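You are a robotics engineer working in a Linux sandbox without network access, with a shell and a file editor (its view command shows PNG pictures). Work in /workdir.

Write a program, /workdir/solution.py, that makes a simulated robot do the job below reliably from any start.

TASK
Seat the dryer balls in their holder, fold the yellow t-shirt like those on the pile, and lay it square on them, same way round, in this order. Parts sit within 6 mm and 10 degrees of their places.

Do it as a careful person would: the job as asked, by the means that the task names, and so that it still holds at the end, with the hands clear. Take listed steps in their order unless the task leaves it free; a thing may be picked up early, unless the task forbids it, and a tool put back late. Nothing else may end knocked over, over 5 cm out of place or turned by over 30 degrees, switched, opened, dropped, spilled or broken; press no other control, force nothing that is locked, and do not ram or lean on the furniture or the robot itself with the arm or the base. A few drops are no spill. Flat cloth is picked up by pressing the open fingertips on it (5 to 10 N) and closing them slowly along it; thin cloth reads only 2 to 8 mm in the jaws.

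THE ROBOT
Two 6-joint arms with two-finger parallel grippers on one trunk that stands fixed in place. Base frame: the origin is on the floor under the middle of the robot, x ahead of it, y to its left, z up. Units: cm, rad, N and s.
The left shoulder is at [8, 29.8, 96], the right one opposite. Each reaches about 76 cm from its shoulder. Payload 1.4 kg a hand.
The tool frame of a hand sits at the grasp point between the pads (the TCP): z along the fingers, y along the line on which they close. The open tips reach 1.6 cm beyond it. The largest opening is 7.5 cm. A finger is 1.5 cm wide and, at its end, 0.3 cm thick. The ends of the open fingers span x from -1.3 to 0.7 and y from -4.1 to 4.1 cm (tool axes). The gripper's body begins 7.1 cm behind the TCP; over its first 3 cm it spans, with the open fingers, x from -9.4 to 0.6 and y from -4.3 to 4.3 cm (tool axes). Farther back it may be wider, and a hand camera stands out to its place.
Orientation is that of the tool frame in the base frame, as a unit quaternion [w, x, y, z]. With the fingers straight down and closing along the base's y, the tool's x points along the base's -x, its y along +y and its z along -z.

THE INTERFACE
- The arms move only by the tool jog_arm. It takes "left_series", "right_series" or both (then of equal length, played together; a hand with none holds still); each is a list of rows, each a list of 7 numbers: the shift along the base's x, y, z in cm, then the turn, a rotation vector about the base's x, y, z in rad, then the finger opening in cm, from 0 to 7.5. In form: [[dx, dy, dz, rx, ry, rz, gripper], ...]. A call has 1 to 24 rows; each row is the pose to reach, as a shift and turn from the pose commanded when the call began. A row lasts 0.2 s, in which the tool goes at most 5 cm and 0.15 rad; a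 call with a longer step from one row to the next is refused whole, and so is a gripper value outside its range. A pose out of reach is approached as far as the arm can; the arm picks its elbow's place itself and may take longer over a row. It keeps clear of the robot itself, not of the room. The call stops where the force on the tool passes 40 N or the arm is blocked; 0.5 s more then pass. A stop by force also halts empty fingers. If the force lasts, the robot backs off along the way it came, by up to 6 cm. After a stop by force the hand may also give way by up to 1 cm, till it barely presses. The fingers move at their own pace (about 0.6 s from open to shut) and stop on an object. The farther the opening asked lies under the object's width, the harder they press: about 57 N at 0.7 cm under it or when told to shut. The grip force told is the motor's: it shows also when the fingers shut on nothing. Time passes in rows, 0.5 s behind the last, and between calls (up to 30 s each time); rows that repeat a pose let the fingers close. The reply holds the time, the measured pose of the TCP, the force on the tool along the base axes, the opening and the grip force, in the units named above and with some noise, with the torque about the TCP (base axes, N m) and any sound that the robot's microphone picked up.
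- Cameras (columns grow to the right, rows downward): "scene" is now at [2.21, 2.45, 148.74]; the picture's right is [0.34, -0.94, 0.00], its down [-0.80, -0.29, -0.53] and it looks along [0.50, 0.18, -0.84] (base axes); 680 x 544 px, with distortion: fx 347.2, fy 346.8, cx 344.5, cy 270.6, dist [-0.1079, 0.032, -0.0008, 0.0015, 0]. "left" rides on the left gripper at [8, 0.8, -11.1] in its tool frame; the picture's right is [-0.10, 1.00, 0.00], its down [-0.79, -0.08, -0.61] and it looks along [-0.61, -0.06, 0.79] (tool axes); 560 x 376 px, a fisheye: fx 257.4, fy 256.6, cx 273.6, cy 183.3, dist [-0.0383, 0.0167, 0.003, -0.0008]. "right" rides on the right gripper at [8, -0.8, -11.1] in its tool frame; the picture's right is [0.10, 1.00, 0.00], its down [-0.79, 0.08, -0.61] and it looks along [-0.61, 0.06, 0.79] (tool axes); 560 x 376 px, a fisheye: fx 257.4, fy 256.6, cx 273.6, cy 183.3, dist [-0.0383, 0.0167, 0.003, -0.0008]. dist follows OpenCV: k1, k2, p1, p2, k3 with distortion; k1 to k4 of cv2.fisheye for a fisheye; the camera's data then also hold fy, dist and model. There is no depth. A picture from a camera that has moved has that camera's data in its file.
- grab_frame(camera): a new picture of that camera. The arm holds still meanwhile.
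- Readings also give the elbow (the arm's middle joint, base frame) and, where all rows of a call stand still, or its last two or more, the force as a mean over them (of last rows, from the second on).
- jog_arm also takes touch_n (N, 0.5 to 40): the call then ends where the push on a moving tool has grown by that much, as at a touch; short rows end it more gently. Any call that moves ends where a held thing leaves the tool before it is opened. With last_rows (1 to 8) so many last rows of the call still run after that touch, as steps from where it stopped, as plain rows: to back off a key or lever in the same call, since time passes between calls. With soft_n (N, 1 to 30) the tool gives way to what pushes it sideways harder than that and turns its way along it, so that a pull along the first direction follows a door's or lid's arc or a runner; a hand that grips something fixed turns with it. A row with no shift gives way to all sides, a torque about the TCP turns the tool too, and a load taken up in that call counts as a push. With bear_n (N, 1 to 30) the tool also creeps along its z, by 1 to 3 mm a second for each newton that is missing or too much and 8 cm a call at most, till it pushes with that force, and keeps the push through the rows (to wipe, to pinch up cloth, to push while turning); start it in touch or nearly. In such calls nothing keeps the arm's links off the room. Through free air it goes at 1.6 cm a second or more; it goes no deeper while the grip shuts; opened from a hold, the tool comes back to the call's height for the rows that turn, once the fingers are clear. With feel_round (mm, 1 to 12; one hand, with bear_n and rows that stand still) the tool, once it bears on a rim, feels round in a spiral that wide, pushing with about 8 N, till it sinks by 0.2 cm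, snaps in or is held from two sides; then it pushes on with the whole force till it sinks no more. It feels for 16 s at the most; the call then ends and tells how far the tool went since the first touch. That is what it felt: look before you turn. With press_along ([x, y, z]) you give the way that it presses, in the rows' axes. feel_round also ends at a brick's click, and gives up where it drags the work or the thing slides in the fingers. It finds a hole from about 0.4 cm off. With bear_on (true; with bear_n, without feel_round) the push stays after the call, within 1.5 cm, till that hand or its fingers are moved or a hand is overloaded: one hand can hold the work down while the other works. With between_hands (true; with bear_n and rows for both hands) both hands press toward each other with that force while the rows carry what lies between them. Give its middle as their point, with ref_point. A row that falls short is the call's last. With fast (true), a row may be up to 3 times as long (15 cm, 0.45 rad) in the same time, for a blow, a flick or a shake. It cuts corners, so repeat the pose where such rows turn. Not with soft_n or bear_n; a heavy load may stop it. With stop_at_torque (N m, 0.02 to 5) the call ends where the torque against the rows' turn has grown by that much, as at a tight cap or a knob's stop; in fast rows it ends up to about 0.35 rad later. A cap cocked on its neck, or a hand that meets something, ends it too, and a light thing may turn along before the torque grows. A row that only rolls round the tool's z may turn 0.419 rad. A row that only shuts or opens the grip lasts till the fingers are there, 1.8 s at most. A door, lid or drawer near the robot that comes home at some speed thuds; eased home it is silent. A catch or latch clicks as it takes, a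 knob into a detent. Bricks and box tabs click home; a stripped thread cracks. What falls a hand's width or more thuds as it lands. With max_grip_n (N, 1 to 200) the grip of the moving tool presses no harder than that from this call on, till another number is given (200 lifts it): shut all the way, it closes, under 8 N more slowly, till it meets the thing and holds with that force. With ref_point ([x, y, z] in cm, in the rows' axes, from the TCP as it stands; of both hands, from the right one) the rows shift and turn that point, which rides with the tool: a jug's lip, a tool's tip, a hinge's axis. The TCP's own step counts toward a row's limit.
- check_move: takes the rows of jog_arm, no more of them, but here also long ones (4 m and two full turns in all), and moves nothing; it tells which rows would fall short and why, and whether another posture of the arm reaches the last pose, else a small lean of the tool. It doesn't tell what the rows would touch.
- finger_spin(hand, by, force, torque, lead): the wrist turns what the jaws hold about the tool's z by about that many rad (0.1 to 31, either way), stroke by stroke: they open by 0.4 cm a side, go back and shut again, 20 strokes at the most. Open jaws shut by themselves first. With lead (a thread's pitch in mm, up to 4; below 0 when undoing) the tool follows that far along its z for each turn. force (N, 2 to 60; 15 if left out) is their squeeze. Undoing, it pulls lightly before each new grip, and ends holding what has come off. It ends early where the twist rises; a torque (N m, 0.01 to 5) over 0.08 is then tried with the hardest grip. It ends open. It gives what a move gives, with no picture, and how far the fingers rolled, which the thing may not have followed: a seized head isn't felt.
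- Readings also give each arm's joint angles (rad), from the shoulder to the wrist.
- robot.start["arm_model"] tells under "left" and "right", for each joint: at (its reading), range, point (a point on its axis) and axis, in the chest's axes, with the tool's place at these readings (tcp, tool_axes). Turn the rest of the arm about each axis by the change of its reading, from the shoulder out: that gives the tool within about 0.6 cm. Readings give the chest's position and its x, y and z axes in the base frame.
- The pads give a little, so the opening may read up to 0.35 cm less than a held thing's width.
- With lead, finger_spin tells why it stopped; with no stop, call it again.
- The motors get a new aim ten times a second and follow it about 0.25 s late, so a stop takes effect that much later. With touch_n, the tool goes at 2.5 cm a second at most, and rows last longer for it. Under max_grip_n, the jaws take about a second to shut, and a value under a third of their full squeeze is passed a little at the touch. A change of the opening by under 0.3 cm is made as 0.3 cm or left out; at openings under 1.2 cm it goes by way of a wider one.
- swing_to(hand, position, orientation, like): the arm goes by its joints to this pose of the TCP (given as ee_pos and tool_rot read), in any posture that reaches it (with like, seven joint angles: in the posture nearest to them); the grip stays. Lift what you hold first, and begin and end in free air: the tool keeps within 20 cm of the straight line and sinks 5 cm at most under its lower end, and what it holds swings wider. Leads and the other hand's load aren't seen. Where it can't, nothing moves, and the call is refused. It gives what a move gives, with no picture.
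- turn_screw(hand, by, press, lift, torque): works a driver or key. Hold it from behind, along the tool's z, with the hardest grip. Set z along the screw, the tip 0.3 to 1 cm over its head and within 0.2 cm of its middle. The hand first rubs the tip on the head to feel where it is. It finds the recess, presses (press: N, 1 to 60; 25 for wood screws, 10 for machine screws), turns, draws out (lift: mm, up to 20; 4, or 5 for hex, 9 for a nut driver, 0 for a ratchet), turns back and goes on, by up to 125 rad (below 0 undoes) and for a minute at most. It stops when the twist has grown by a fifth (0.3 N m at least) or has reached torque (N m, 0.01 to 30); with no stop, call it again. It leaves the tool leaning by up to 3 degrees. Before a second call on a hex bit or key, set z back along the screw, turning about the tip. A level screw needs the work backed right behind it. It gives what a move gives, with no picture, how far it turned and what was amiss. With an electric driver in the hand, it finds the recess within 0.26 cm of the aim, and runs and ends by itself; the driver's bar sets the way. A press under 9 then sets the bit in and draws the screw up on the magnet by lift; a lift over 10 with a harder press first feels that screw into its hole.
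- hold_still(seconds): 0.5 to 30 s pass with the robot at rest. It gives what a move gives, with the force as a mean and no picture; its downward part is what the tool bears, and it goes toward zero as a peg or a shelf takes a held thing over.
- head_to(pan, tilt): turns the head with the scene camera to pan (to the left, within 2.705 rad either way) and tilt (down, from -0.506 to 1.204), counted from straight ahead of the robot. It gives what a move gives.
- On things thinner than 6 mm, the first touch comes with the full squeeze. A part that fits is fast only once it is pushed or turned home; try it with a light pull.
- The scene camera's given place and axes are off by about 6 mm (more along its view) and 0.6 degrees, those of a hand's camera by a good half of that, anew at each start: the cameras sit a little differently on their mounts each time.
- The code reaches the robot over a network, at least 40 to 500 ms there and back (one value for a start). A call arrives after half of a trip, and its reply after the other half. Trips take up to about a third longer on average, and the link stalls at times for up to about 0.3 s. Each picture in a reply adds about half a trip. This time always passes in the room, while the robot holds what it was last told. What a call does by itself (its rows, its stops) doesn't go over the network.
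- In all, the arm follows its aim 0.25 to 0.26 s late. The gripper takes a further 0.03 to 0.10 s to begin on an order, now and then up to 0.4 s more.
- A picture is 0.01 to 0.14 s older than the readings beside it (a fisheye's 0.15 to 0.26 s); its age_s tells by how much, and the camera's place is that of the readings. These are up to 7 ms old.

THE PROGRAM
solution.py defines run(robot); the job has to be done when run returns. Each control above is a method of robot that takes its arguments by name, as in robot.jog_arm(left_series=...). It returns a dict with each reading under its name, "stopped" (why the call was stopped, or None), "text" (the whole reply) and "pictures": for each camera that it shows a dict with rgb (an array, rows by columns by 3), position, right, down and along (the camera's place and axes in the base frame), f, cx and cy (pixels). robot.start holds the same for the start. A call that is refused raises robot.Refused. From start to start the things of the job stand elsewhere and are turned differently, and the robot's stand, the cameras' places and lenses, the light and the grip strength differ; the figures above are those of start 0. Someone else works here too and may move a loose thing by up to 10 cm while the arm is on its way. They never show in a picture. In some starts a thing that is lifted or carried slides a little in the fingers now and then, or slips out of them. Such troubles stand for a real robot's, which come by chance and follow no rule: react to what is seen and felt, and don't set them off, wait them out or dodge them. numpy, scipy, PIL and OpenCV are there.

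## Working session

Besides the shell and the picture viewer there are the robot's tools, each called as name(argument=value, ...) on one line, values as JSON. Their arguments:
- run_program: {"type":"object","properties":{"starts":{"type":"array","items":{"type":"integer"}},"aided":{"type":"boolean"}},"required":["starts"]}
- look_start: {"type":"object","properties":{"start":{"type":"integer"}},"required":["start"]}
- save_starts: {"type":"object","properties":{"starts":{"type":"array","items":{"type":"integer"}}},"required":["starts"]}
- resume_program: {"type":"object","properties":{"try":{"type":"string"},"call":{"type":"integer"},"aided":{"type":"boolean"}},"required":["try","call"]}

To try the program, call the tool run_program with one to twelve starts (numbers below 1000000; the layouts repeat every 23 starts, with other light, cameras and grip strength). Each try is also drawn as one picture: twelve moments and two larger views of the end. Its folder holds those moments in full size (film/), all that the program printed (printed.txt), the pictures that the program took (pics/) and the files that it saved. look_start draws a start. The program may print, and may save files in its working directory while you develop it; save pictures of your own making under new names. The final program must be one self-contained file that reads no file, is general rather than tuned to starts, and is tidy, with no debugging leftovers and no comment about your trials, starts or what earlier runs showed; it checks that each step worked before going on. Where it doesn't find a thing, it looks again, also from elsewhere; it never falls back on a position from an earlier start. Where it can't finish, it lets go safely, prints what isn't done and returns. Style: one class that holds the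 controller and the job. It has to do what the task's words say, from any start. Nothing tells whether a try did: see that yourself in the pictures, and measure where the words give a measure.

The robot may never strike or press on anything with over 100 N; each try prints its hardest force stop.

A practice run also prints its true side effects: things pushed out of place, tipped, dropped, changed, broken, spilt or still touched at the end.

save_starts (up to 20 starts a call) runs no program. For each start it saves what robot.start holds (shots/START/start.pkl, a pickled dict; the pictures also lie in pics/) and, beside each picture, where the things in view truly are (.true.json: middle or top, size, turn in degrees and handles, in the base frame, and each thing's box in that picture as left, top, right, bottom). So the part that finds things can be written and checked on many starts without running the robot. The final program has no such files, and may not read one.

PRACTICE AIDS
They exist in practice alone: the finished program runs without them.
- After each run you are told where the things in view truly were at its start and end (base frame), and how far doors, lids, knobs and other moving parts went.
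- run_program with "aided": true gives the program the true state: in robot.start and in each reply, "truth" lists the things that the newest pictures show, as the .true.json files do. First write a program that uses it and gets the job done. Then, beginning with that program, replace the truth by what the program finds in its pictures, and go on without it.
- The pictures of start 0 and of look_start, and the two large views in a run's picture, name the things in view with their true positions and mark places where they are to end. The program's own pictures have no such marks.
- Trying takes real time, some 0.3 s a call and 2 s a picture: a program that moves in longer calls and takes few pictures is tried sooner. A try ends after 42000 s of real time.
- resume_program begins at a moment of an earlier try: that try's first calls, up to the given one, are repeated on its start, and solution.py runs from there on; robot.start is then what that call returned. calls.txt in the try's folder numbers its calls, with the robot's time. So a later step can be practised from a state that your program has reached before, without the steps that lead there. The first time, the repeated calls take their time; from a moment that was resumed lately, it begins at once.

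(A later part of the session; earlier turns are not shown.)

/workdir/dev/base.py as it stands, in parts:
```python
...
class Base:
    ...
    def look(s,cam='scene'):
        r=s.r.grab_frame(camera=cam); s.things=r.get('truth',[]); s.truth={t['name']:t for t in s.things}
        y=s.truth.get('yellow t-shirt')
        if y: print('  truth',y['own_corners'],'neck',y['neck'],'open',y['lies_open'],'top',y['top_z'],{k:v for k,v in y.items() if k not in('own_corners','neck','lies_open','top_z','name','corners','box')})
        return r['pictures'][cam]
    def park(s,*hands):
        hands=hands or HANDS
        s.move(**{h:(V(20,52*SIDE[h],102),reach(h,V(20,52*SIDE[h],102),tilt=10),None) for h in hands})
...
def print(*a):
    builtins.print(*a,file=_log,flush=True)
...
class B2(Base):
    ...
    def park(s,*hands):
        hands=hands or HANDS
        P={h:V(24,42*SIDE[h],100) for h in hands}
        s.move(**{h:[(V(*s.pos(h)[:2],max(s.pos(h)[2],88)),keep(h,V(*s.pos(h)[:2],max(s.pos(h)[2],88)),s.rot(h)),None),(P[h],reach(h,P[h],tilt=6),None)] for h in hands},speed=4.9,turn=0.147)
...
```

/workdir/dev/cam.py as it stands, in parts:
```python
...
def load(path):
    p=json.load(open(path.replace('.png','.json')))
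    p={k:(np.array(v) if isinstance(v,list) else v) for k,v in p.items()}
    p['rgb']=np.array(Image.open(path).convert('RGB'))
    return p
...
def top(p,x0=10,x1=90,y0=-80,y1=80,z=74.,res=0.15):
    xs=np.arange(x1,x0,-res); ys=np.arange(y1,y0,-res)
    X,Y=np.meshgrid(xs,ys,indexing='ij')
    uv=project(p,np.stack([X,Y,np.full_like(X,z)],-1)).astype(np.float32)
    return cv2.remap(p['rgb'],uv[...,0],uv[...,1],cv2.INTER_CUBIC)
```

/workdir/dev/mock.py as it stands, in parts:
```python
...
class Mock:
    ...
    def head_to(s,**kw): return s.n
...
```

```bash
cd /workdir; cat dev/e4.py; cat dev/cam.py; cat dev/mock.py; cat dev/tops.py; cat dev/sheet.py
```

```text
def run(robot):
    t0=time.time()
    b=B2(robot); b.park(); robot.head_to(pan=0.0,tilt=0.95); b.balls(); b.look()
    print('balls done',time.time()-t0,b.now['t'])
    var=START//23
    oc,n=b.own(); c=V(*b.truth['yellow t-shirt']['centre']); far=V(*b.truth['yellow t-shirt']['corners'][3])
    nk=n+unit(c-n)*2.0; sl=far+unit(c-far)*2.0
    YC=-8
    def both(pts,half,**k): b.to(left=[V(x,YC+half,z) for x,z in pts],right=[V(x,YC-half,z) for x,z in pts],**k)
    def off(*hs): b.drop(*hs,w=4); b.park(*hs); return b.look()
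    b.R0=b.pinch({'left':(nk,-60),'right':(sl,30)})
    b.to(left=[V(*nk[:2],85),V(28,YC+9.5,112)],right=[V(*sl[:2],85),V(28,YC-9.5,112)])
    both([(22,106),(36,86),(56,76)],9.5); off('left','right')
    oc,n=b.own(); o=sorted(oc[2:] if var!=5 else oc[:2],key=lambda p:-p[1])
    if var==5:
        C=outline(b.look()); o=[V(*C[np.argmax(C@V(-1,s))],74)+V(1.5,-1.5*s,0) for s in (1,-1)]
    half=[20,21,20.5,20.5,20.5,11.5][var]
    b.R0=b.pinch({'left':(o[0]+V(1,0,0),-20),'right':(o[1]+V(0,.7,0),10)},pics=True)
    b.to(left=[o[0]+V(0,0,8),V(36,YC+half-3,108)],right=[o[1]+V(0,0,8),V(36,YC-half+3,108)])
    both([(36,108)],half,speed=1.5); b.look()
    if var==4: both([(60,108),(60,104),(46,85),(28,75.5)],half)
    elif var==5: both([(60,114),(62,109),(44,86),(24,75.5)],half)
    else: both([(22,108),(21,104),(35,85),(54,75.5)],half)
    pic=off('left','right')
    if var==5: return
    def frame():
        oc,n=b.own(); hm=oc[:2].mean(0)[:2]; u=unit(n[:2]-hm); return hm,u,V(-u[1],u[0])
    o,u,v=frame()
    C=outline(pic); L=np.c_[(C-o)@u,(C-o)@v]
    body=L[(L[:,0]>2)&(L[:,0]<14)]; mid=(body[:,1].max()+body[:,1].min())/2; o=o+v*mid+u*np.percentile(L[:,0],3); L=np.c_[(C-o)@u,(C-o)@v]
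    print('frame',o,u,L.min(0),L.max(0))
    W=lambda a,bb,z=74: V(*(o+u*a+v*bb),z)
    yaw=np.degrees(np.arctan2(u[1],u[0]))
    if var==4:
        b.move(left=(V(30,YC+5,92),orient(-20,10),None)); b.look('left')
        top_=L[:,0].max()-3.5; o2=sorted([W(top_,9),W(top_,-9)],key=lambda p:-p[1])
        b.R0=b.pinch({'left':(o2[0],-45),'right':(o2[1],45)})
        b.to(left=[o2[0]+V(10,0,12),V(45,YC+9,112)],right=[o2[1]+V(10,0,12),V(45,YC-9,112)]); b.look()
        both([(22,112),(21,108),(37,86),(58,75.5)],9); off('left','right'); return
    F=8.8
    def fold(h,a,e,inset,w=4.0):
        s=SIDE[h]; g=e-inset
        b.R0=b.pinch({h:(W(a,s*g),yaw)},w=w,pics=True,over=6)
        r=e-F-0.5
        pts=[W(a,s*(F+r*np.cos(t)),74.3+r*0.75*np.sin(t)) for t in np.radians([45,90,135])]+[W(a,s*(F-r),75.2)]
        b.to(**{h:pts},speed=3); off(h)
    def sleeve(h):
        s=SIDE[h]; q=L[L[:,1]*s>(L[:,1]*s).max()-2.5].mean(0); print('sleeve',q)
        fold(h,q[0],abs(q[1])+1,1.2)
    def side(h,a):
        s=SIDE[h]; C=outline(b.look()); L=np.c_[(C-o)@u,(C-o)@v]; e=(L[abs(L[:,0]-a)<1.5,1]*s).max(); print('side',e)
        if e>10.5: fold(h,a,e,0.8,w=3.5)
    if var==1:
        for h in HANDS: side(h,3); sleeve(h)
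    elif var==2:
        for h in HANDS: sleeve(h); side(h,9)
    else:
        for h in HANDS: sleeve(h); side(h,3)
    top_=L[:,0].max()
    if var!=3:
        b.R0=b.pinch({'left':(W(1.8,7.8),yaw-45),'right':(W(1.8,-7.8),yaw+45)},pics=True)
        f=(top_-1)/2; r=f-1.5
        pts=[(f-r*np.cos(t),74.3+r*.75*np.sin(t)) for t in np.radians([30,60,90,120,150])]+[(f+r,76.5)]
    else:
        b.R0=b.pinch({'left':(W(top_-4,7.8),yaw-45),'right':(W(top_-4,-7.8),yaw+45)},pics=True)
        f=top_-19; r=15
        pts=[(f+r*np.cos(t),74.3+r*.75*np.sin(t)) for t in np.radians([30,60,90,120,150])]+[(f-r,76.5)]
    b.to(left=[W(a,7.8,z) for a,z in pts],right=[W(a,-7.8,z) for a,z in pts],speed=3.5); off('left','right')
    print('done',time.time()-t0,b.now['t'])
import numpy as np, cv2, json
from PIL import Image
def load(path):
    p=json.load(open(path.replace('.png','.json')))
    p={k:(np.array(v) if isinstance(v,list) else v) for k,v in p.items()}
    p['rgb']=np.array(Image.open(path).convert('RGB'))
    return p
def project(p,P):
    P=np.asarray(P,float); d=P-p['position']
    x=d@p['right']; y=d@p['down']; z=d@p['along']
    k=p['dist']
    if p['model']=='fisheye':
        r=np.hypot(x,y); th=np.arctan2(r,z); t2=th*th
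        s=th*(1+t2*(k[0]+t2*(k[1]+t2*(k[2]+t2*k[3]))))/np.maximum(r,1e-9)
        u,v=x*s,y*s
    else:
        z=np.maximum(z,1e-3);x=x/z;y=y/z;r2=x*x+y*y
        s=1+r2*(k[0]+r2*(k[1]+r2*k[4]))
        u=x*s+2*k[2]*x*y+k[3]*(r2+2*x*x); v=y*s+k[2]*(r2+2*y*y)+2*k[3]*x*y
    return np.stack([u*p['f']+p['cx'],v*p['fy']+p['cy']],-1)
def top(p,x0=10,x1=90,y0=-80,y1=80,z=74.,res=0.15):
    xs=np.arange(x1,x0,-res); ys=np.arange(y1,y0,-res)
    X,Y=np.meshgrid(xs,ys,indexing='ij')
    uv=project(p,np.stack([X,Y,np.full_like(X,z)],-1)).astype(np.float32)
    return cv2.remap(p['rgb'],uv[...,0],uv[...,1],cv2.INTER_CUBIC)
"""kinematic stand-in to catch errors before a slow run"""
import pickle,json,numpy as np,sys,os
from scipy.spatial.transform import Rotation as Rot
class Refused(Exception): pass
class Mock:
    Refused=Refused
    def __init__(s,st,ik):
        s.start=pickle.load(open(f'/workdir/shots/{st%23}/start.pkl','rb')); s.n=dict(s.start); s.ik=ik
        th={}
        for c in ['scene','left','right']:
            for t in json.load(open(f'/workdir/shots/{st%23}/pics/000_{c}.true.json'))['things']: th[(t['name'],tuple(t['centre']))]=t
        s.truth=list(th.values())
    def jog_arm(s,**kw):
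        n=dict(s.n)
        for h in('left','right'):
            rows=kw.get(h+'_series')
            if not rows: continue
            assert len(rows)<=24
            p=np.array(n[h+'_ee_pos']);q=n[h+'_tool_rot'];R=Rot.from_quat([*q[1:],q[0]]); pr=np.zeros(7); f=3 if kw.get('fast') else 1
            bad=[]
            for r in np.array(rows):
                assert np.linalg.norm(r[:3]-pr[:3])<=5*f and (Rot.from_rotvec(r[3:6])*Rot.from_rotvec(pr[3:6]).inv()).magnitude()<=.15*f and 0<=r[6]<=7.5
                pr=r; m=s.ik(h,p+r[:3],Rot.from_rotvec(r[3:6])*R)
                if m[1]<0: bad.append((np.round(p+r[:3]),round(m[1],2),m[0]))
            if bad: print('UNREACH',h,len(bad),min(bad,key=lambda b:b[1]))
            q=(Rot.from_rotvec(pr[3:6])*R).as_quat(); n[h+'_ee_pos']=list(p+pr[:3]); n[h+'_tool_rot']=[q[3],*q[:3]]; n[h+'_opening']=max(pr[6],.3); N=len(rows)
        n['t']=round(n['t']+N*.2+.7,1); s.n=n; return n
    def head_to(s,**kw): return s.n
    def hold_still(s,**kw): return s.n
    def grab_frame(s,camera): return {'pictures':s.start['pictures'],'truth':s.truth}
if __name__=='__main__':
    for st in map(int,sys.argv[1:]):
        g={}; exec(open('/workdir/solution.py').read(),g); g['START']=st
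        g['print']=lambda *a: print(*a) if a and a[0] in('no reach','done','balls done') else None
        print('==',st); g['run'](Mock(st,g['ik']))
"""tops.py y0 run:slice ... : rectified scene pictures, a row each"""
import sys,glob,os
sys.path.insert(0,'/workdir/dev')
from cam import *
yc=float(sys.argv[1]); rows=[]; N=0
for a in sys.argv[2:]:
    r,n=a.split(':'); fs=sorted(glob.glob(f'/workdir/runs/{r}/pics/*_scene.png'))
    if n=='p': fs=[f for f in fs[3:] if (lambda m:m.mean()<0.1)(top(load(f),x0=25,x1=60,y0=yc-15,y1=yc+15,res=1).max(2)<60)]
    else: fs=fs[-int(n):] if n.isdigit() else eval('fs['+n.replace('~',':')+']')
    row=[]
    for f in fs:
        im=top(load(f),x0=16,x1=66,y0=yc-25,y1=yc+25,res=50/250,z=74.5)[:250,:250].copy()
        cv2.putText(im,r[-8:]+' '+os.path.basename(f)[:3],(5,12),0,0.4,(255,0,0),1); row.append(im)
    rows.append(row); N=max(N,len(row))
Image.fromarray(np.vstack([np.hstack(r+[r[0]*0]*(N-len(r))) for r in rows])).save('/tmp/a.png')
"""sheet.py run[:n] ... : last n scene pictures of each run, a row each"""
import sys,glob,os
sys.path.insert(0,'/workdir/dev')
from cam import *
rows=[]
for a in sys.argv[1:]:
    r,n=a.split(':'); fs=sorted(glob.glob(f'/workdir/runs/{r}/pics/*_scene.png'))
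    fs=fs[-int(n):] if n.isdigit() else eval('fs['+n.replace('~',':')+']')
    for f in fs:
        im=load(f)['rgb'][120:400,230:510].copy(); im=cv2.resize(im,(400,400),interpolation=cv2.INTER_CUBIC)
        cv2.putText(im,r[-8:]+' '+os.path.basename(f)[:3],(5,15),0,0.5,(255,0,0),1); rows.append(im)
while len(rows)%5: rows.append(rows[0]*0)
Image.fromarray(np.vstack([np.hstack(rows[i:i+5]) for i in range(0,len(rows),5)])).save('/tmp/a.png')
```

```bash
cd /workdir; python3 dev/tops.py -8 008_start11:p 008_start34:p 008_start57:p 008_start80:p 008_start103:p 008_start126:p; python3 -c "
from PIL import Image; print(Image.open('/tmp/a.png').size)"; ls runs/008_start34 runs/008_start34/pics | head -80; cat runs/008_start34/calls.txt | tail -20
```

```text
(2250, 1500)
runs/008_start34:
calls.txt
film
film.png
log.txt
pics
printed.txt
solution.py

runs/008_start34/pics:
000_left.json
000_left.png
000_right.json
000_right.png
000_scene.json
000_scene.png
003_scene.json
003_scene.png
036_scene.json
036_scene.png
046_scene.json
046_scene.png
048_left.json
048_left.png
049_right.json
049_right.png
054_scene.json
054_scene.png
059_scene.json
059_scene.png
060_scene.json
060_scene.png
062_left.json
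062_left.png
069_scene.json
069_scene.png
070_scene.json
070_scene.png
072_right.json
072_right.png
078_scene.json
078_scene.png
080_right.json
080_right.png
087_scene.json
087_scene.png
089_left.json
089_left.png
090_right.json
090_right.png
096_scene.json
096_scene.png
58 130.8 s jog_arm
59 132.3 s jog_arm
60 133.9 s jog_arm
61 136.7 s jog_arm
62 136.9 s grab_frame
63 140.1 s jog_arm
64 140.2 s grab_frame
65 148.9 s jog_arm
66 152.0 s jog_arm
67 153.7 s jog_arm
68 156.8 s jog_arm
69 157.0 s grab_frame
70 160.9 s jog_arm
71 161.1 s grab_frame
72 161.3 s grab_frame
73 163.2 s jog_arm
74 164.0 s jog_arm
75 165.7 s jog_arm
76 169.3 s jog_arm
77 169.5 s grab_frame
```

View /tmp/a.png

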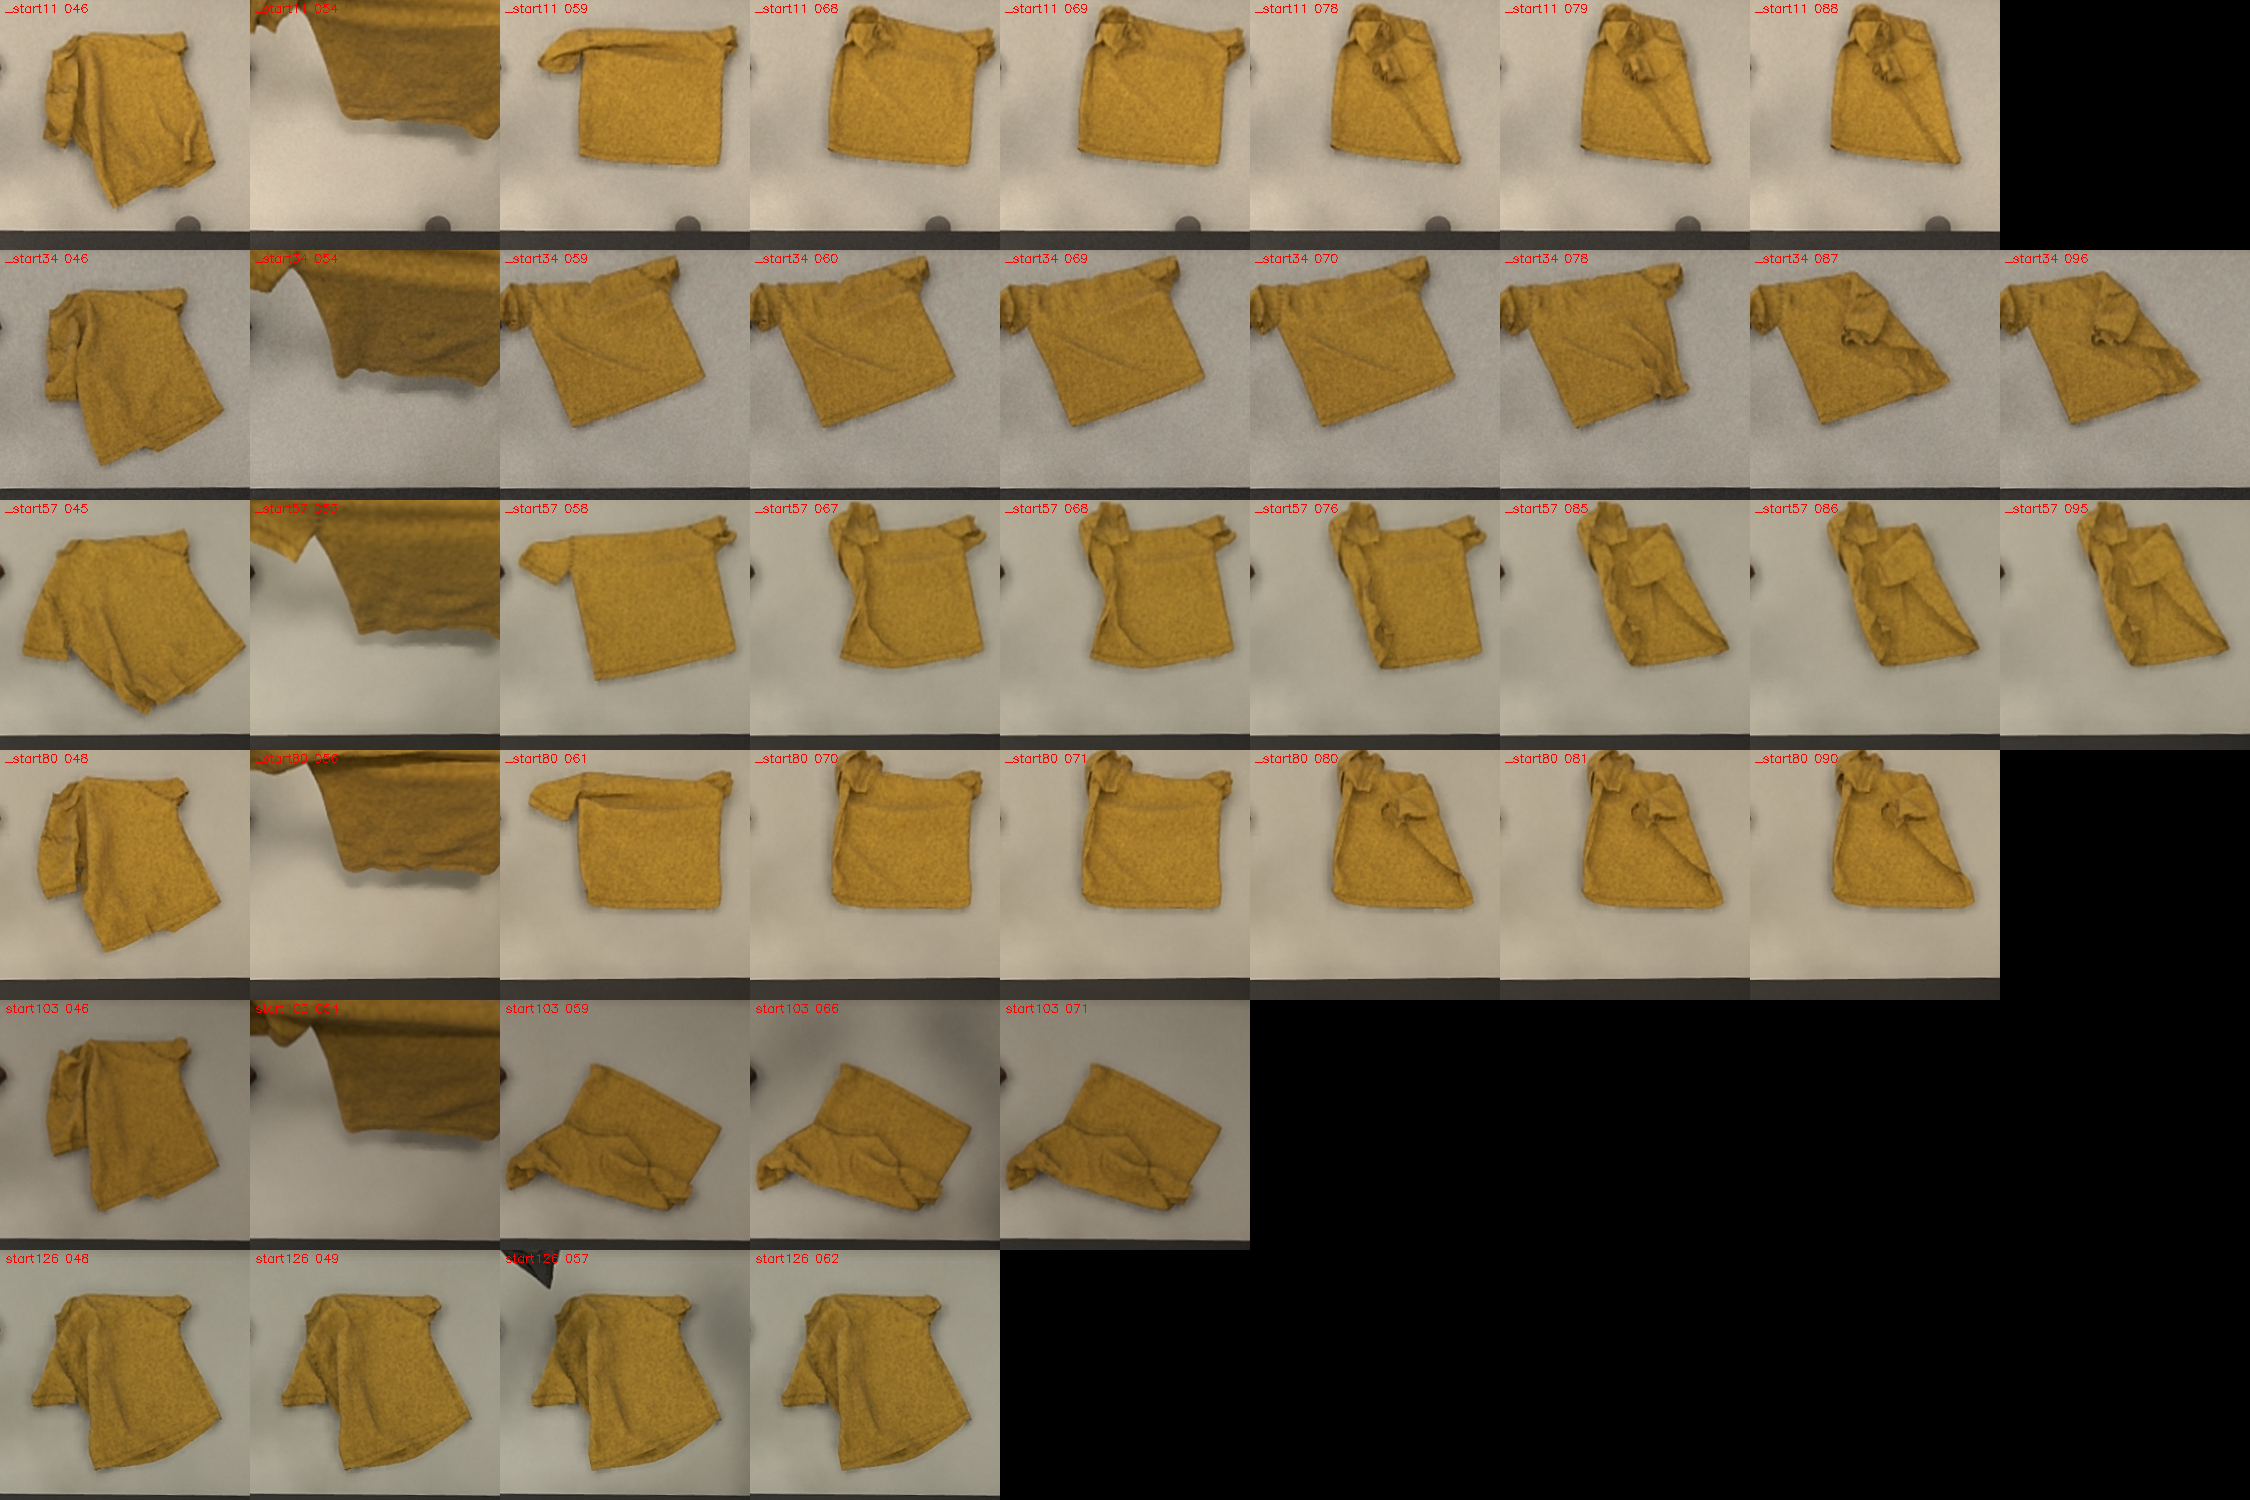

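View /workdir/start0/pics/000_scene.png

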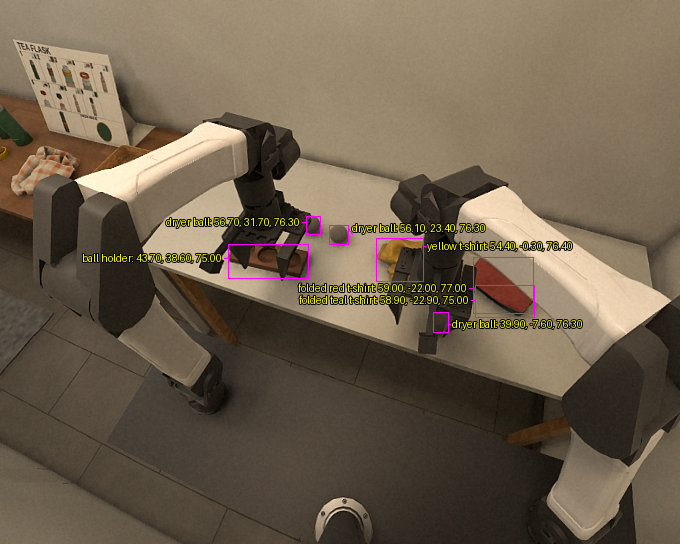

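```bash
cd /workdir; ls runs/006_start0 runs/006_start0/pics; cat shots/0/pics/000_scene.true.json | head -c 2500; echo; python3 - <<'E'
import json,glob
for s in range(23):
    th={}
    for c in ['scene','left','right']:
        for t in json.load(open(f'shots/{s}/pics/000_{c}.true.json'))['things']: th[(t['name'],tuple(t['centre']))]=t
    o=[]
    for n in ['ball holder','yellow t-shirt','folded red t-shirt']:
        o+= [f"{n[:6]} {t['centre'][:2]} {t.get('yaw')}" for t in th.values() if t['name']==n][:1]
    print(s,' | '.join(o),[t['centre'][:2] for t in th.values() if t['name']=='dryer ball'])
E
```

```text
runs/006_start0:
calls.txt
film
film.png
pics
printed.txt
solution.py
truth.json

runs/006_start0/pics:
000_left.json
000_left.png
000_right.json
000_right.png
000_scene.json
000_scene.png
003_scene.json
003_scene.png
005_scene.json
005_scene.png
007_scene.json
007_scene.png
{"time_s": 0.0, "things": [{"name": "ball holder", "centre": [43.7, 38.6, 75.0], "size": [7.2, 20.0, 2.1], "yaw": -175.0, "tilt": 0, "foot_top_z": [74.0, 76.1], "box": [228, 244, 308, 278]}, {"name": "dryer ball", "centre": [56.1, 23.4, 76.3], "size": [5.0, 5.0, 4.7], "yaw": 77.0, "tilt": 0, "foot_top_z": [74.0, 78.7], "box": [329, 225, 348, 244]}, {"name": "dryer ball", "centre": [56.7, 31.7, 76.3], "size": [5.0, 5.0, 4.7], "yaw": 122.0, "tilt": 0, "foot_top_z": [74.0, 78.7], "box": [306, 216, 320, 234]}, {"name": "dryer ball", "centre": [39.9, -7.6, 76.3], "size": [5.0, 5.0, 4.7], "yaw": 85.0, "tilt": 0, "foot_top_z": [74.0, 78.7], "box": [433, 312, 448, 332]}, {"name": "yellow t-shirt", "centre": [54.4, -0.3, 76.4], "corners": [[58.5, 11.4, 74.2], [46.6, 5.1, 74.2], [48.7, -8.0, 78.0], [64.9, -8.5, 74.4]], "top_z": 81.0, "own_corners": [[53.0, 2.1, 74.2], [49.4, 7.1, 74.3], [51.6, 7.7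, 74.4], [59.3, -5.5, 74.1]], "lies_open": 0.26, "neck": [56.6, 11.5, 74.2], "box": [376, 238, 423, 281]}, {"name": "folded red t-shirt", "centre": [59.0, -22.0, 77.0], "size": [18.0, 19.9, 2.0], "yaw": -113.0, "tilt": 0, "foot_top_z": [76.0, 78.1], "box": [473, 257, 533, 313]}, {"name": "folded teal t-shirt", "centre": [58.9, -22.9, 75.0], "size": [18.0, 19.9, 2.0], "yaw": -116.0, "tilt": 0, "foot_top_z": [73.7, 76.2], "box": [475, 285, 534, 317]}]}
0 ball h [43.7, 38.6] -175.0 | yellow [54.4, -0.3] None | folded [59.0, -22.0] -113.0 [[56.1, 23.4], [56.7, 31.7], [39.9, -7.6]]
1 ball h [52.7, 18.2] -144.0 | yellow [52.0, -30.7] None [[51.1, -11.4], [35.4, -5.5], [41.3, -13.4]]
2 ball h [49.6, 23.3] -36.0 | yellow [57.6, -24.0] None [[50.0, -5.3], [37.8, 4.1], [41.6, -15.1]]
3 ball h [53.6, 25.4] -124.0 | yellow [52.9, -17.7] None [[59.9, 0.9], [50.2, 3.8], [45.0, -27.5]]
4 ball h [47.6, 15.2] 102.0 | yellow [42.8, -9.7] None [[42.4, 30.0], [28.1, -3.8], [45.6, -28.6]]
5 ball h [57.2, 24.7] 96.0 | yellow [56.3, -19.5] None [[46.7, 12.0], [53.5, 2.8], [36.4, -16.6]]
6 ball h [43.5, 30.4] -22.0 | yellow [49.7, -7.2] None [[53.6, 14.6], [37.3, 13.4], [43.4, -32.1]]
7 ball h [38.6, 32.9] -94.0 | yellow [44.9, -20.0] None [[36.4, 8.0], [26.4, -9.2], [39.4, -36.5]]
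8 ball h [37.1, 14.8] 179.0 | yellow [51.3, -34.2] None [[55.8, 8.0], [33.5, -13.9], [34.8, -27.2]]
9 ball h [58.5, 21.0] 5.0 | yellow [60.2, -11.7] None [[47.0, 15.9], [48.9, 35.6], [45.0, 1.5]]
10 ball h [34.2, 61.7] 10.0 | yellow [44.5, 13.8] None | folded [41.8, -24.9] -106.0 [[46.9, 40.7], [35.7, 27.8], [33.1, 0.3]]
11 ball h [46.2, 25.7] 48.0 | yellow [41.0, -22.5] None | folded [38.0, -48.9] -97.0 [[30.3, 7.5], [29.5, -3.2], [25.2, -26.8]]
12 ball h [46.5, 8.5] 100.0 | yellow [48.1, -9.4] None | folded [45.4, -40.3] -66.0 [[33.1, -1.9], [40.5, 19.6], [35.0, -15.9]]
13 ball h [44.6, 28.8] 76.0 | yellow [54.1, -10.9] None [[51.5, 11.7], [38.1, 8.1], [45.3, -23.7]]
14 ball h [55.8, 51.6] -50.0 | yellow [54.0, 3.4] None [[46.0, 35.5], [54.8, 30.3], [38.5, -1.4]]
15 ball h [58.8, 23.4] -92.0 | yellow [56.5, -11.6] None [[37.5, -12.7], [39.5, 27.3], [42.8, -35.6]]
16 ball h [49.9, 32.3] 148.0 | yellow [42.9, -7.6] None [[36.7, 14.5], [55.5, 12.7], [40.9, -21.6]]
17 ball h [57.8, 27.0] 88.0 | yellow [51.7, -12.7] None [[38.3, -1.8], [33.6, -12.8], [35.8, -39.4]]
18 ball h [50.2, 24.3] -41.0 | yellow [47.8, -5.2] None [[32.4, 28.7], [29.2, 15.5], [34.8, -17.5]]
19 ball h [53.1, 37.9] -44.0 | yellow [53.9, -6.5] None [[56.9, 14.8], [46.4, 11.8], [41.2, -18.0]]
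20 ball h [45.6, 30.6] 63.0 | yellow [45.7, -12.6] None [[45.1, 18.1], [31.0, 13.7], [29.2, -25.7]]
21 ball h [56.8, 26.1] 6.0 | yellow [57.5, -27.0] None [[47.6, 3.5], [53.1, -6.4], [41.2, -32.4]]
22 ball h [49.1, 23.6] -161.0 | yellow [56.1, -12.3] None [[41.5, 7.0], [49.8, 2.8], [38.7, -11.4]]
```

```bash
cd /workdir; cat dev/e2.py; cat > dev/e5.py <<'E'
def run(robot):
    import json
    b=B2(robot); b.park(); T={}
    for pan in (0.,.5,-.55):
        robot.head_to(pan=pan,tilt=0.95); b.look()
        for t in b.things: T[(t['name'],tuple(t['centre']))]=t
    json.dump(list(T.values()),open('truth.json','w'))
E
cat dev/base.py dev/e5.py > solution.py; head -c 600 runs/006_start0/truth.json
```

```text
import os,json
def run(robot):
    t0=time.time(); print('begin',time.strftime('%H:%M:%S'),os.getcwd())
    b=Base(robot); out=[]
    b.park()
    for pan in (0.0,0.5,-0.55):
        robot.head_to(pan=pan,tilt=0.98); b.look(); 
        out.append(b.things)
    json.dump(out,open('truth.json','w'))
    print('end',time.strftime('%H:%M:%S'),time.time()-t0)
[[{"name": "ball holder", "centre": [43.7, 38.6, 75.0], "size": [7.2, 20.0, 2.1], "yaw": -175.0, "tilt": 0, "foot_top_z": [74.0, 76.1]}, {"name": "dryer ball", "centre": [56.1, 23.4, 76.3], "size": [5.0, 5.0, 4.7], "yaw": 77.0, "tilt": 0, "foot_top_z": [74.0, 78.7]}, {"name": "dryer ball", "centre": [56.7, 31.7, 76.3], "size": [5.0, 5.0, 4.7], "yaw": 122.0, "tilt": 0, "foot_top_z": [74.0, 78.7]}, {"name": "dryer ball", "centre": [39.9, -7.6, 76.3], "size": [5.0, 5.0, 4.7], "yaw": 85.0, "tilt": 0, "foot_top_z": [74.0, 78.7]}, {"name": "yellow t-shirt", "centre": [54.4, -0.3, 76.4], "corners": [
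```

run_program(starts=[30,36,37,38,39,40,41,42,43,44,45], aided=true)

```text
start 30: the program ran to its end; ended at 8 s after 7 calls; force stops 0; side effects: none; picture: runs/009_start30/film.png
truly, at the start (base frame, cm): ball holder middle [38.6, 32.9, 75.0], turned -94.0 degrees; dryer ball middle [36.4, 8.0, 76.3], turned 66.0 degrees; dryer ball middle [26.4, -9.2, 76.3], turned 34.0 degrees; dryer ball middle [39.4, -36.5, 76.3], turned 66.0 degrees; yellow t-shirt middle [44.9, -20.0, 76.4], its own corners (two of the hem, then the upper outer ends) [[43.3, -17.8, 74.2], [39.2, -13.1, 74.3], [41.4, -12.4, 74.4], [50.3, -24.8, 74.1]], the middle of its top edge [46.1, -8.1, 74.2], 27% lying open
truly, at the end (base frame, cm): ball holder middle [38.6, 32.9, 75.0], turned -94.0 degrees; dryer ball middle [36.4, 8.0, 76.3], turned 66.0 degrees; dryer ball middle [26.4, -9.2, 76.3], turned 34.0 degrees; dryer ball middle [39.4, -36.5, 76.3], turned 66.0 degrees; yellow t-shirt middle [44.9, -20.0, 76.4], its own corners (two of the hem, then the upper outer ends) [[43.3, -17.8, 74.2], [39.2, -13.1, 74.3], [41.4, -12.4, 74.4], [50.3, -24.8, 74.1]], the middle of its top edge [46.1, -8.1, 74.2], 27% lying open; folded red t-shirt middle [44.1, -52.0, 77.0], turned -86.0 degrees; folded teal t-shirt middle [44.8, -52.6, 75.0], turned -89.0 degrees

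start 36: the program ran to its end; ended at 7 s after 7 calls; force stops 0; side effects: none; picture: runs/009_start36/film.png
truly, at the start (base frame, cm): ball holder middle [44.6, 28.8, 75.0], turned 76.0 degrees; dryer ball middle [51.5, 11.7, 76.3], turned -100.0 degrees; dryer ball middle [38.1, 8.1, 76.3], turned 146.0 degrees; dryer ball middle [45.3, -23.7, 76.3], turned 152.0 degrees; yellow t-shirt middle [54.1, -10.9, 76.4], its own corners (two of the hem, then the upper outer ends) [[52.5, -8.6, 74.2], [48.6, -3.9, 74.3], [50.7, -3.1, 74.4], [59.3, -15.8, 74.1]], the middle of its top edge [55.6, 1.0, 74.2], 26% lying open
truly, at the end (base frame, cm): ball holder middle [44.6, 28.8, 75.0], turned 76.0 degrees; dryer ball middle [51.5, 11.7, 76.3], turned -100.0 degrees; dryer ball middle [38.1, 8.1, 76.3], turned 146.0 degrees; dryer ball middle [45.3, -23.7, 76.3], turned 152.0 degrees; yellow t-shirt middle [54.1, -10.9, 76.4], its own corners (two of the hem, then the upper outer ends) [[52.5, -8.6, 74.2], [48.6, -3.9, 74.3], [50.7, -3.1, 74.4], [59.3, -15.8, 74.1]], the middle of its top edge [55.6, 1.0, 74.2], 26% lying open; folded red t-shirt middle [53.5, -39.7, 77.0], turned -92.0 degrees; folded teal t-shirt middle [54.0, -40.4, 75.0], turned -95.0 degrees

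start 37: the program ran to its end; ended at 8 s after 7 calls; force stops 0; side effects: none; picture: runs/009_start37/film.png
truly, at the start (base frame, cm): ball holder middle [55.8, 51.6, 75.0], turned -50.0 degrees; dryer ball middle [46.0, 35.5, 76.3], turned -163.0 degrees; dryer ball middle [54.8, 30.3, 76.3], turned 37.0 degrees; dryer ball middle [38.5, -1.4, 76.3], turned 133.0 degrees; yellow t-shirt middle [54.0, 3.4, 76.4], its own corners (two of the hem, then the upper outer ends) [[51.8, 5.2, 74.2], [46.7, 8.6, 74.3], [48.5, 9.9, 74.4], [60.5, 0.3, 74.1]], the middle of its top edge [51.9, 15.2, 74.2], 26% lying open
truly, at the end (base frame, cm): ball holder middle [55.8, 51.6, 75.0], turned -50.0 degrees; dryer ball middle [46.0, 35.5, 76.3], turned -163.0 degrees; dryer ball middle [54.8, 30.3, 76.3], turned 37.0 degrees; dryer ball middle [38.5, -1.4, 76.3], turned 133.0 degrees; yellow t-shirt middle [54.0, 3.4, 76.4], its own corners (two of the hem, then the upper outer ends) [[51.8, 5.2, 74.2], [46.7, 8.6, 74.3], [48.5, 9.9, 74.4], [60.5, 0.3, 74.1]], the middle of its top edge [51.9, 15.2, 74.2], 26% lying open; folded red t-shirt middle [47.1, -32.6, 77.0], turned -74.0 degrees; folded teal t-shirt middle [47.8, -32.7, 75.0], turned -77.0 degrees

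start 38: the program ran to its end; ended at 8 s after 7 calls; force stops 0; side effects: none; picture: runs/009_start38/film.png
truly, at the start (base frame, cm): ball holder middle [58.8, 23.4, 75.0], turned -92.0 degrees; dryer ball middle [37.5, -12.7, 76.3], turned -100.0 degrees; dryer ball middle [39.5, 27.3, 76.3], turned 62.0 degrees; dryer ball middle [42.8, -35.6, 76.3], turned 58.0 degrees; yellow t-shirt middle [56.5, -11.6, 76.4], its own corners (two of the hem, then the upper outer ends) [[54.1, -10.1, 74.2], [48.7, -7.1, 74.3], [50.4, -5.6, 74.4], [63.2, -14.2, 74.1]], the middle of its top edge [53.4, 0.0, 74.2], 26% lying open
truly, at the end (base frame, cm): ball holder middle [58.8, 23.4, 75.0], turned -92.0 degrees; dryer ball middle [37.5, -12.7, 76.3], turned -100.0 degrees; dryer ball middle [39.5, 27.3, 76.3], turned 62.0 degrees; dryer ball middle [42.8, -35.6, 76.3], turned 58.0 degrees; yellow t-shirt middle [56.5, -11.6, 76.4], its own corners (two of the hem, then the upper outer ends) [[54.1, -10.1, 74.2], [48.7, -7.1, 74.3], [50.4, -5.6, 74.4], [63.2, -14.2, 74.1]], the middle of its top edge [53.4, 0.0, 74.2], 26% lying open

start 39: the program ran to its end; ended at 9 s after 7 calls; force stops 0; side effects: none; picture: runs/009_start39/film.png
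truly, at the start (base frame, cm): ball holder middle [49.9, 32.3, 75.0], turned 148.0 degrees; dryer ball middle [36.7, 14.5, 76.3], turned 28.0 degrees; dryer ball middle [55.5, 12.7, 76.3], turned 153.0 degrees; dryer ball middle [40.9, -21.6, 76.3], turned 107.0 degrees; yellow t-shirt middle [42.9, -7.6, 76.4], its own corners (two of the hem, then the upper outer ends) [[41.5, -5.2, 74.2], [37.8, -0.2, 74.3], [40.0, 0.4, 74.4], [47.9, -12.8, 74.1]], the middle of its top edge [45.1, 4.2, 74.2], 26% lying open
truly, at the end (base frame, cm): ball holder middle [49.9, 32.3, 75.0], turned 148.0 degrees; dryer ball middle [36.7, 14.5, 76.3], turned 28.0 degrees; dryer ball middle [55.5, 12.7, 76.3], turned 153.0 degrees; dryer ball middle [40.9, -21.6, 76.3], turned 107.0 degrees; yellow t-shirt middle [42.9, -7.6, 76.4], its own corners (two of the hem, then the upper outer ends) [[41.5, -5.2, 74.2], [37.8, -0.2, 74.3], [40.0, 0.4, 74.4], [47.9, -12.8, 74.1]], the middle of its top edge [45.1, 4.2, 74.2], 26% lying open; folded red t-shirt middle [47.6, -49.7, 77.0], turned -115.0 degrees; folded teal t-shirt middle [47.5, -50.7, 75.0], turned -118.0 degrees

start 40: the program ran to its end; ended at 8 s after 7 calls; force stops 0; side effects: none; picture: runs/009_start40/film.png
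truly, at the start (base frame, cm): ball holder middle [57.8, 27.0, 75.0], turned 88.0 degrees; dryer ball middle [38.3, -1.8, 76.3], turned -165.0 degrees; dryer ball middle [33.6, -12.8, 76.3], turned 135.0 degrees; dryer ball middle [35.8, -39.4, 76.3], turned -76.0 degrees; yellow t-shirt middle [51.7, -12.7, 76.4], its own corners (two of the hem, then the upper outer ends) [[50.1, -10.4, 74.2], [46.3, -5.5, 74.3], [48.5, -4.8, 74.4], [56.8, -17.7, 74.1]], the middle of its top edge [53.4, -0.8, 74.2], 26% lying open; folded red t-shirt middle [40.1, -59.0, 77.0], turned -88.0 degrees; folded teal t-shirt middle [40.8, -59.6, 75.0], turned -91.0 degrees
truly, at the end (base frame, cm): ball holder middle [57.8, 27.0, 75.0], turned 88.0 degrees; dryer ball middle [38.3, -1.8, 76.3], turned -165.0 degrees; dryer ball middle [33.6, -12.8, 76.3], turned 135.0 degrees; dryer ball middle [35.8, -39.4, 76.3], turned -76.0 degrees; yellow t-shirt middle [51.7, -12.7, 76.4], its own corners (two of the hem, then the upper outer ends) [[50.1, -10.4, 74.2], [46.3, -5.5, 74.3], [48.5, -4.8, 74.4], [56.8, -17.7, 74.1]], the middle of its top edge [53.4, -0.8, 74.2], 26% lying open; folded red t-shirt middle [40.1, -59.0, 77.0], turned -88.0 degrees; folded teal t-shirt middle [40.8, -59.6, 75.0], turned -91.0 degrees

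start 41: the program ran to its end; ended at 8 s after 7 calls; force stops 0; side effects: none; picture: runs/009_start41/film.png
truly, at the start (base frame, cm): ball holder middle [50.2, 24.3, 75.0], turned -41.0 degrees; dryer ball middle [32.4, 28.7, 76.3], turned -172.0 degrees; dryer ball middle [29.2, 15.5, 76.3], turned 5.0 degrees; dryer ball middle [34.8, -17.5, 76.3], turned 44.0 degrees; yellow t-shirt middle [47.8, -5.2, 76.4], its own corners (two of the hem, then the upper outer ends) [[46.2, -3.0, 74.2], [42.1, 1.7, 74.3], [44.3, 2.5, 74.4], [53.2, -10.0, 74.1]], the middle of its top edge [49.0, 6.7, 74.2], 27% lying open; folded red t-shirt middle [50.9, -39.3, 77.0], turned -90.0 degrees
truly, at the end (base frame, cm): ball holder middle [50.2, 24.3, 75.0], turned -41.0 degrees; dryer ball middle [32.4, 28.7, 76.3], turned -172.0 degrees; dryer ball middle [29.2, 15.5, 76.3], turned 5.0 degrees; dryer ball middle [34.8, -17.5, 76.3], turned 44.0 degrees; yellow t-shirt middle [47.8, -5.2, 76.4], its own corners (two of the hem, then the upper outer ends) [[46.2, -3.0, 74.2], [42.1, 1.7, 74.3], [44.3, 2.5, 74.4], [53.2, -10.0, 74.1]], the middle of its top edge [49.0, 6.7, 74.2], 27% lying open; folded red t-shirt middle [50.9, -39.3, 77.0], turned -90.0 degrees; folded teal t-shirt middle [51.5, -39.9, 75.0], turned -93.0 degrees

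start 42: the program ran to its end; ended at 8 s after 7 calls; force stops 0; side effects: none; picture: runs/009_start42/film.png
truly, at the start (base frame, cm): ball holder middle [53.1, 37.9, 75.0], turned -44.0 degrees; dryer ball middle [56.9, 14.8, 76.3], turned -16.0 degrees; dryer ball middle [46.4, 11.8, 76.3], turned 180.0 degrees; dryer ball middle [41.2, -18.0, 76.3], turned 148.0 degrees; yellow t-shirt middle [53.9, -6.5, 76.4], its own corners (two of the hem, then the upper outer ends) [[52.3, -4.2, 74.2], [48.3, 0.5, 74.3], [50.5, 1.2, 74.4], [59.2, -11.4, 74.1]], the middle of its top edge [55.3, 5.4, 74.2], 26% lying open
truly, at the end (base frame, cm): ball holder middle [53.1, 37.9, 75.0], turned -44.0 degrees; dryer ball middle [56.9, 14.8, 76.3], turned -16.0 degrees; dryer ball middle [46.4, 11.8, 76.3], turned 180.0 degrees; dryer ball middle [41.2, -18.0, 76.3], turned 148.0 degrees; yellow t-shirt middle [53.9, -6.5, 76.4], its own corners (two of the hem, then the upper outer ends) [[52.3, -4.2, 74.2], [48.3, 0.5, 74.3], [50.5, 1.2, 74.4], [59.2, -11.4, 74.1]], the middle of its top edge [55.3, 5.4, 74.2], 26% lying open; folded red t-shirt middle [55.3, -37.8, 77.0], turned -75.0 degrees; folded teal t-shirt middle [56.1, -37.9, 75.0], turned -78.0 degrees

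start 43: the program ran to its end; ended at 7 s after 7 calls; force stops 0; side effects: none; picture: runs/009_start43/film.png
truly, at the start (base frame, cm): ball holder middle [45.6, 30.6, 75.0], turned 63.0 degrees; dryer ball middle [45.1, 18.1, 76.3], turned -165.0 degrees; dryer ball middle [31.0, 13.7, 76.3], turned 11.0 degrees; dryer ball middle [29.2, -25.7, 76.3], turned 148.0 degrees; yellow t-shirt middle [45.7, -12.6, 76.4], its own corners (two of the hem, then the upper outer ends) [[44.3, -10.2, 74.2], [40.6, -5.2, 74.3], [42.8, -4.6, 74.4], [50.7, -17.8, 74.1]], the middle of its top edge [47.9, -0.8, 74.2], 26% lying open
truly, at the end (base frame, cm): ball holder middle [45.6, 30.6, 75.0], turned 63.0 degrees; dryer ball middle [45.1, 18.1, 76.3], turned -165.0 degrees; dryer ball middle [31.0, 13.7, 76.3], turned 11.0 degrees; dryer ball middle [29.2, -25.7, 76.3], turned 148.0 degrees; yellow t-shirt middle [45.7, -12.6, 76.4], its own corners (two of the hem, then the upper outer ends) [[44.3, -10.2, 74.2], [40.6, -5.2, 74.3], [42.8, -4.6, 74.4], [50.7, -17.8, 74.1]], the middle of its top edge [47.9, -0.8, 74.2], 26% lying open; folded red t-shirt middle [47.8, -55.1, 77.0], turned -63.0 degrees; folded teal t-shirt middle [48.5, -55.2, 75.0], turned -66.0 degrees

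start 44: the program ran to its end; ended at 7 s after 7 calls; force stops 0; side effects: none; picture: runs/009_start44/film.png
truly, at the start (base frame, cm): ball holder middle [56.8, 26.1, 75.0], turned 6.0 degrees; dryer ball middle [47.6, 3.5, 76.3], turned 20.0 degrees; dryer ball middle [53.1, -6.4, 76.3], turned 97.0 degrees; dryer ball middle [41.2, -32.4, 76.3], turned -66.0 degrees; yellow t-shirt middle [57.5, -27.0, 76.4], its own corners (two of the hem, then the upper outer ends) [[56.7, -24.4, 74.2], [54.5, -18.6, 74.3], [56.8, -18.6, 74.4], [61.0, -33.3, 74.1]], the middle of its top edge [62.7, -16.2, 74.2], 26% lying open; folded red t-shirt middle [54.1, -52.7, 77.0], turned -93.0 degrees
truly, at the end (base frame, cm): ball holder middle [56.8, 26.1, 75.0], turned 6.0 degrees; dryer ball middle [47.6, 3.5, 76.3], turned 20.0 degrees; dryer ball middle [53.1, -6.4, 76.3], turned 97.0 degrees; dryer ball middle [41.2, -32.4, 76.3], turned -66.0 degrees; yellow t-shirt middle [57.5, -27.0, 76.4], its own corners (two of the hem, then the upper outer ends) [[56.7, -24.4, 74.2], [54.5, -18.6, 74.3], [56.8, -18.6, 74.4], [61.0, -33.3, 74.1]], the middle of its top edge [62.7, -16.2, 74.2], 26% lying open; folded red t-shirt middle [54.1, -52.7, 77.0], turned -93.0 degrees; folded teal t-shirt middle [54.6, -53.4, 75.0], turned -95.0 degrees

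start 45: the program ran to its end; ended at 8 s after 7 calls; force stops 0; side effects: none; picture: runs/009_start45/film.png
truly, at the start (base frame, cm): ball holder middle [49.1, 23.6, 75.0], turned -161.0 degrees; dryer ball middle [41.5, 7.0, 76.3], turned 171.0 degrees; dryer ball middle [49.8, 2.8, 76.3], turned 119.0 degrees; dryer ball middle [38.7, -11.4, 76.3], turned -77.0 degrees; yellow t-shirt middle [56.1, -12.3, 76.4], its own corners (two of the hem, then the upper outer ends) [[54.3, -10.2, 74.2], [50.0, -5.8, 74.3], [52.1, -4.9, 74.4], [61.8, -16.7, 74.1]], the middle of its top edge [56.5, -0.3, 74.2], 26% lying open
truly, at the end (base frame, cm): ball holder middle [49.1, 23.6, 75.0], turned -161.0 degrees; dryer ball middle [41.5, 7.0, 76.3], turned 171.0 degrees; dryer ball middle [49.8, 2.8, 76.3], turned 119.0 degrees; dryer ball middle [38.7, -11.4, 76.3], turned -77.0 degrees; yellow t-shirt middle [56.1, -12.3, 76.4], its own corners (two of the hem, then the upper outer ends) [[54.3, -10.2, 74.2], [50.0, -5.8, 74.3], [52.1, -4.9, 74.4], [61.8, -16.7, 74.1]], the middle of its top edge [56.5, -0.3, 74.2], 26% lying open; folded red t-shirt middle [50.4, -51.7, 77.0], turned -68.0 degrees; folded teal t-shirt middle [51.1, -51.7, 75.0], turned -71.0 degrees
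```

```bash
cd /workdir; cat > dev/layouts.py <<'E'
import sys,glob,json; sys.path.insert(0,'/workdir/dev')
from cam import *
def surveys():
    out={}
    for d in sorted(glob.glob('/workdir/runs/00[469]_start*')):
        s=int(d.split('start')[1])
        try: T=json.load(open(d+'/truth.json'))
        except: continue
        if T and isinstance(T[0],list): T=list({(t['name'],tuple(t['centre'])):t for l in T for t in l}.values())
        out[s%23]=(d,[load(f) for f in sorted(glob.glob(d+'/pics/*_scene.png'))[1:]],T)
    return out
if __name__=='__main__':
    S=surveys(); tiles=[]
    for k in range(23):
        d,ps,T=S[k]
        ims=[top(p,x0=10,x1=95,y0=-95,y1=75,res=.34) for p in ps]
        im=ims[0].copy(); im[:,:130]=ims[1][:,:130]; im[:,310:]=ims[2][:,310:]
        px=lambda x,y:(int((75-y)/.34),int((95-x)/.34))
        for s in (1,-1):
            for r in (48,65): cv2.circle(im,px(6,30*s),int(r/.34),(0,255,0) if r==48 else (0,0,255),1)
        cv2.putText(im,str(k),(5,20),0,0.7,(255,0,0),2); tiles.append(im[:250,:500])
    tiles.append(tiles[0]*0)
    Image.fromarray(np.vstack([np.hstack(tiles[i:i+4]) for i in range(0,24,4)])).save('/tmp/a.png')
E
python3 dev/layouts.py
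```

```text
(no output)
```

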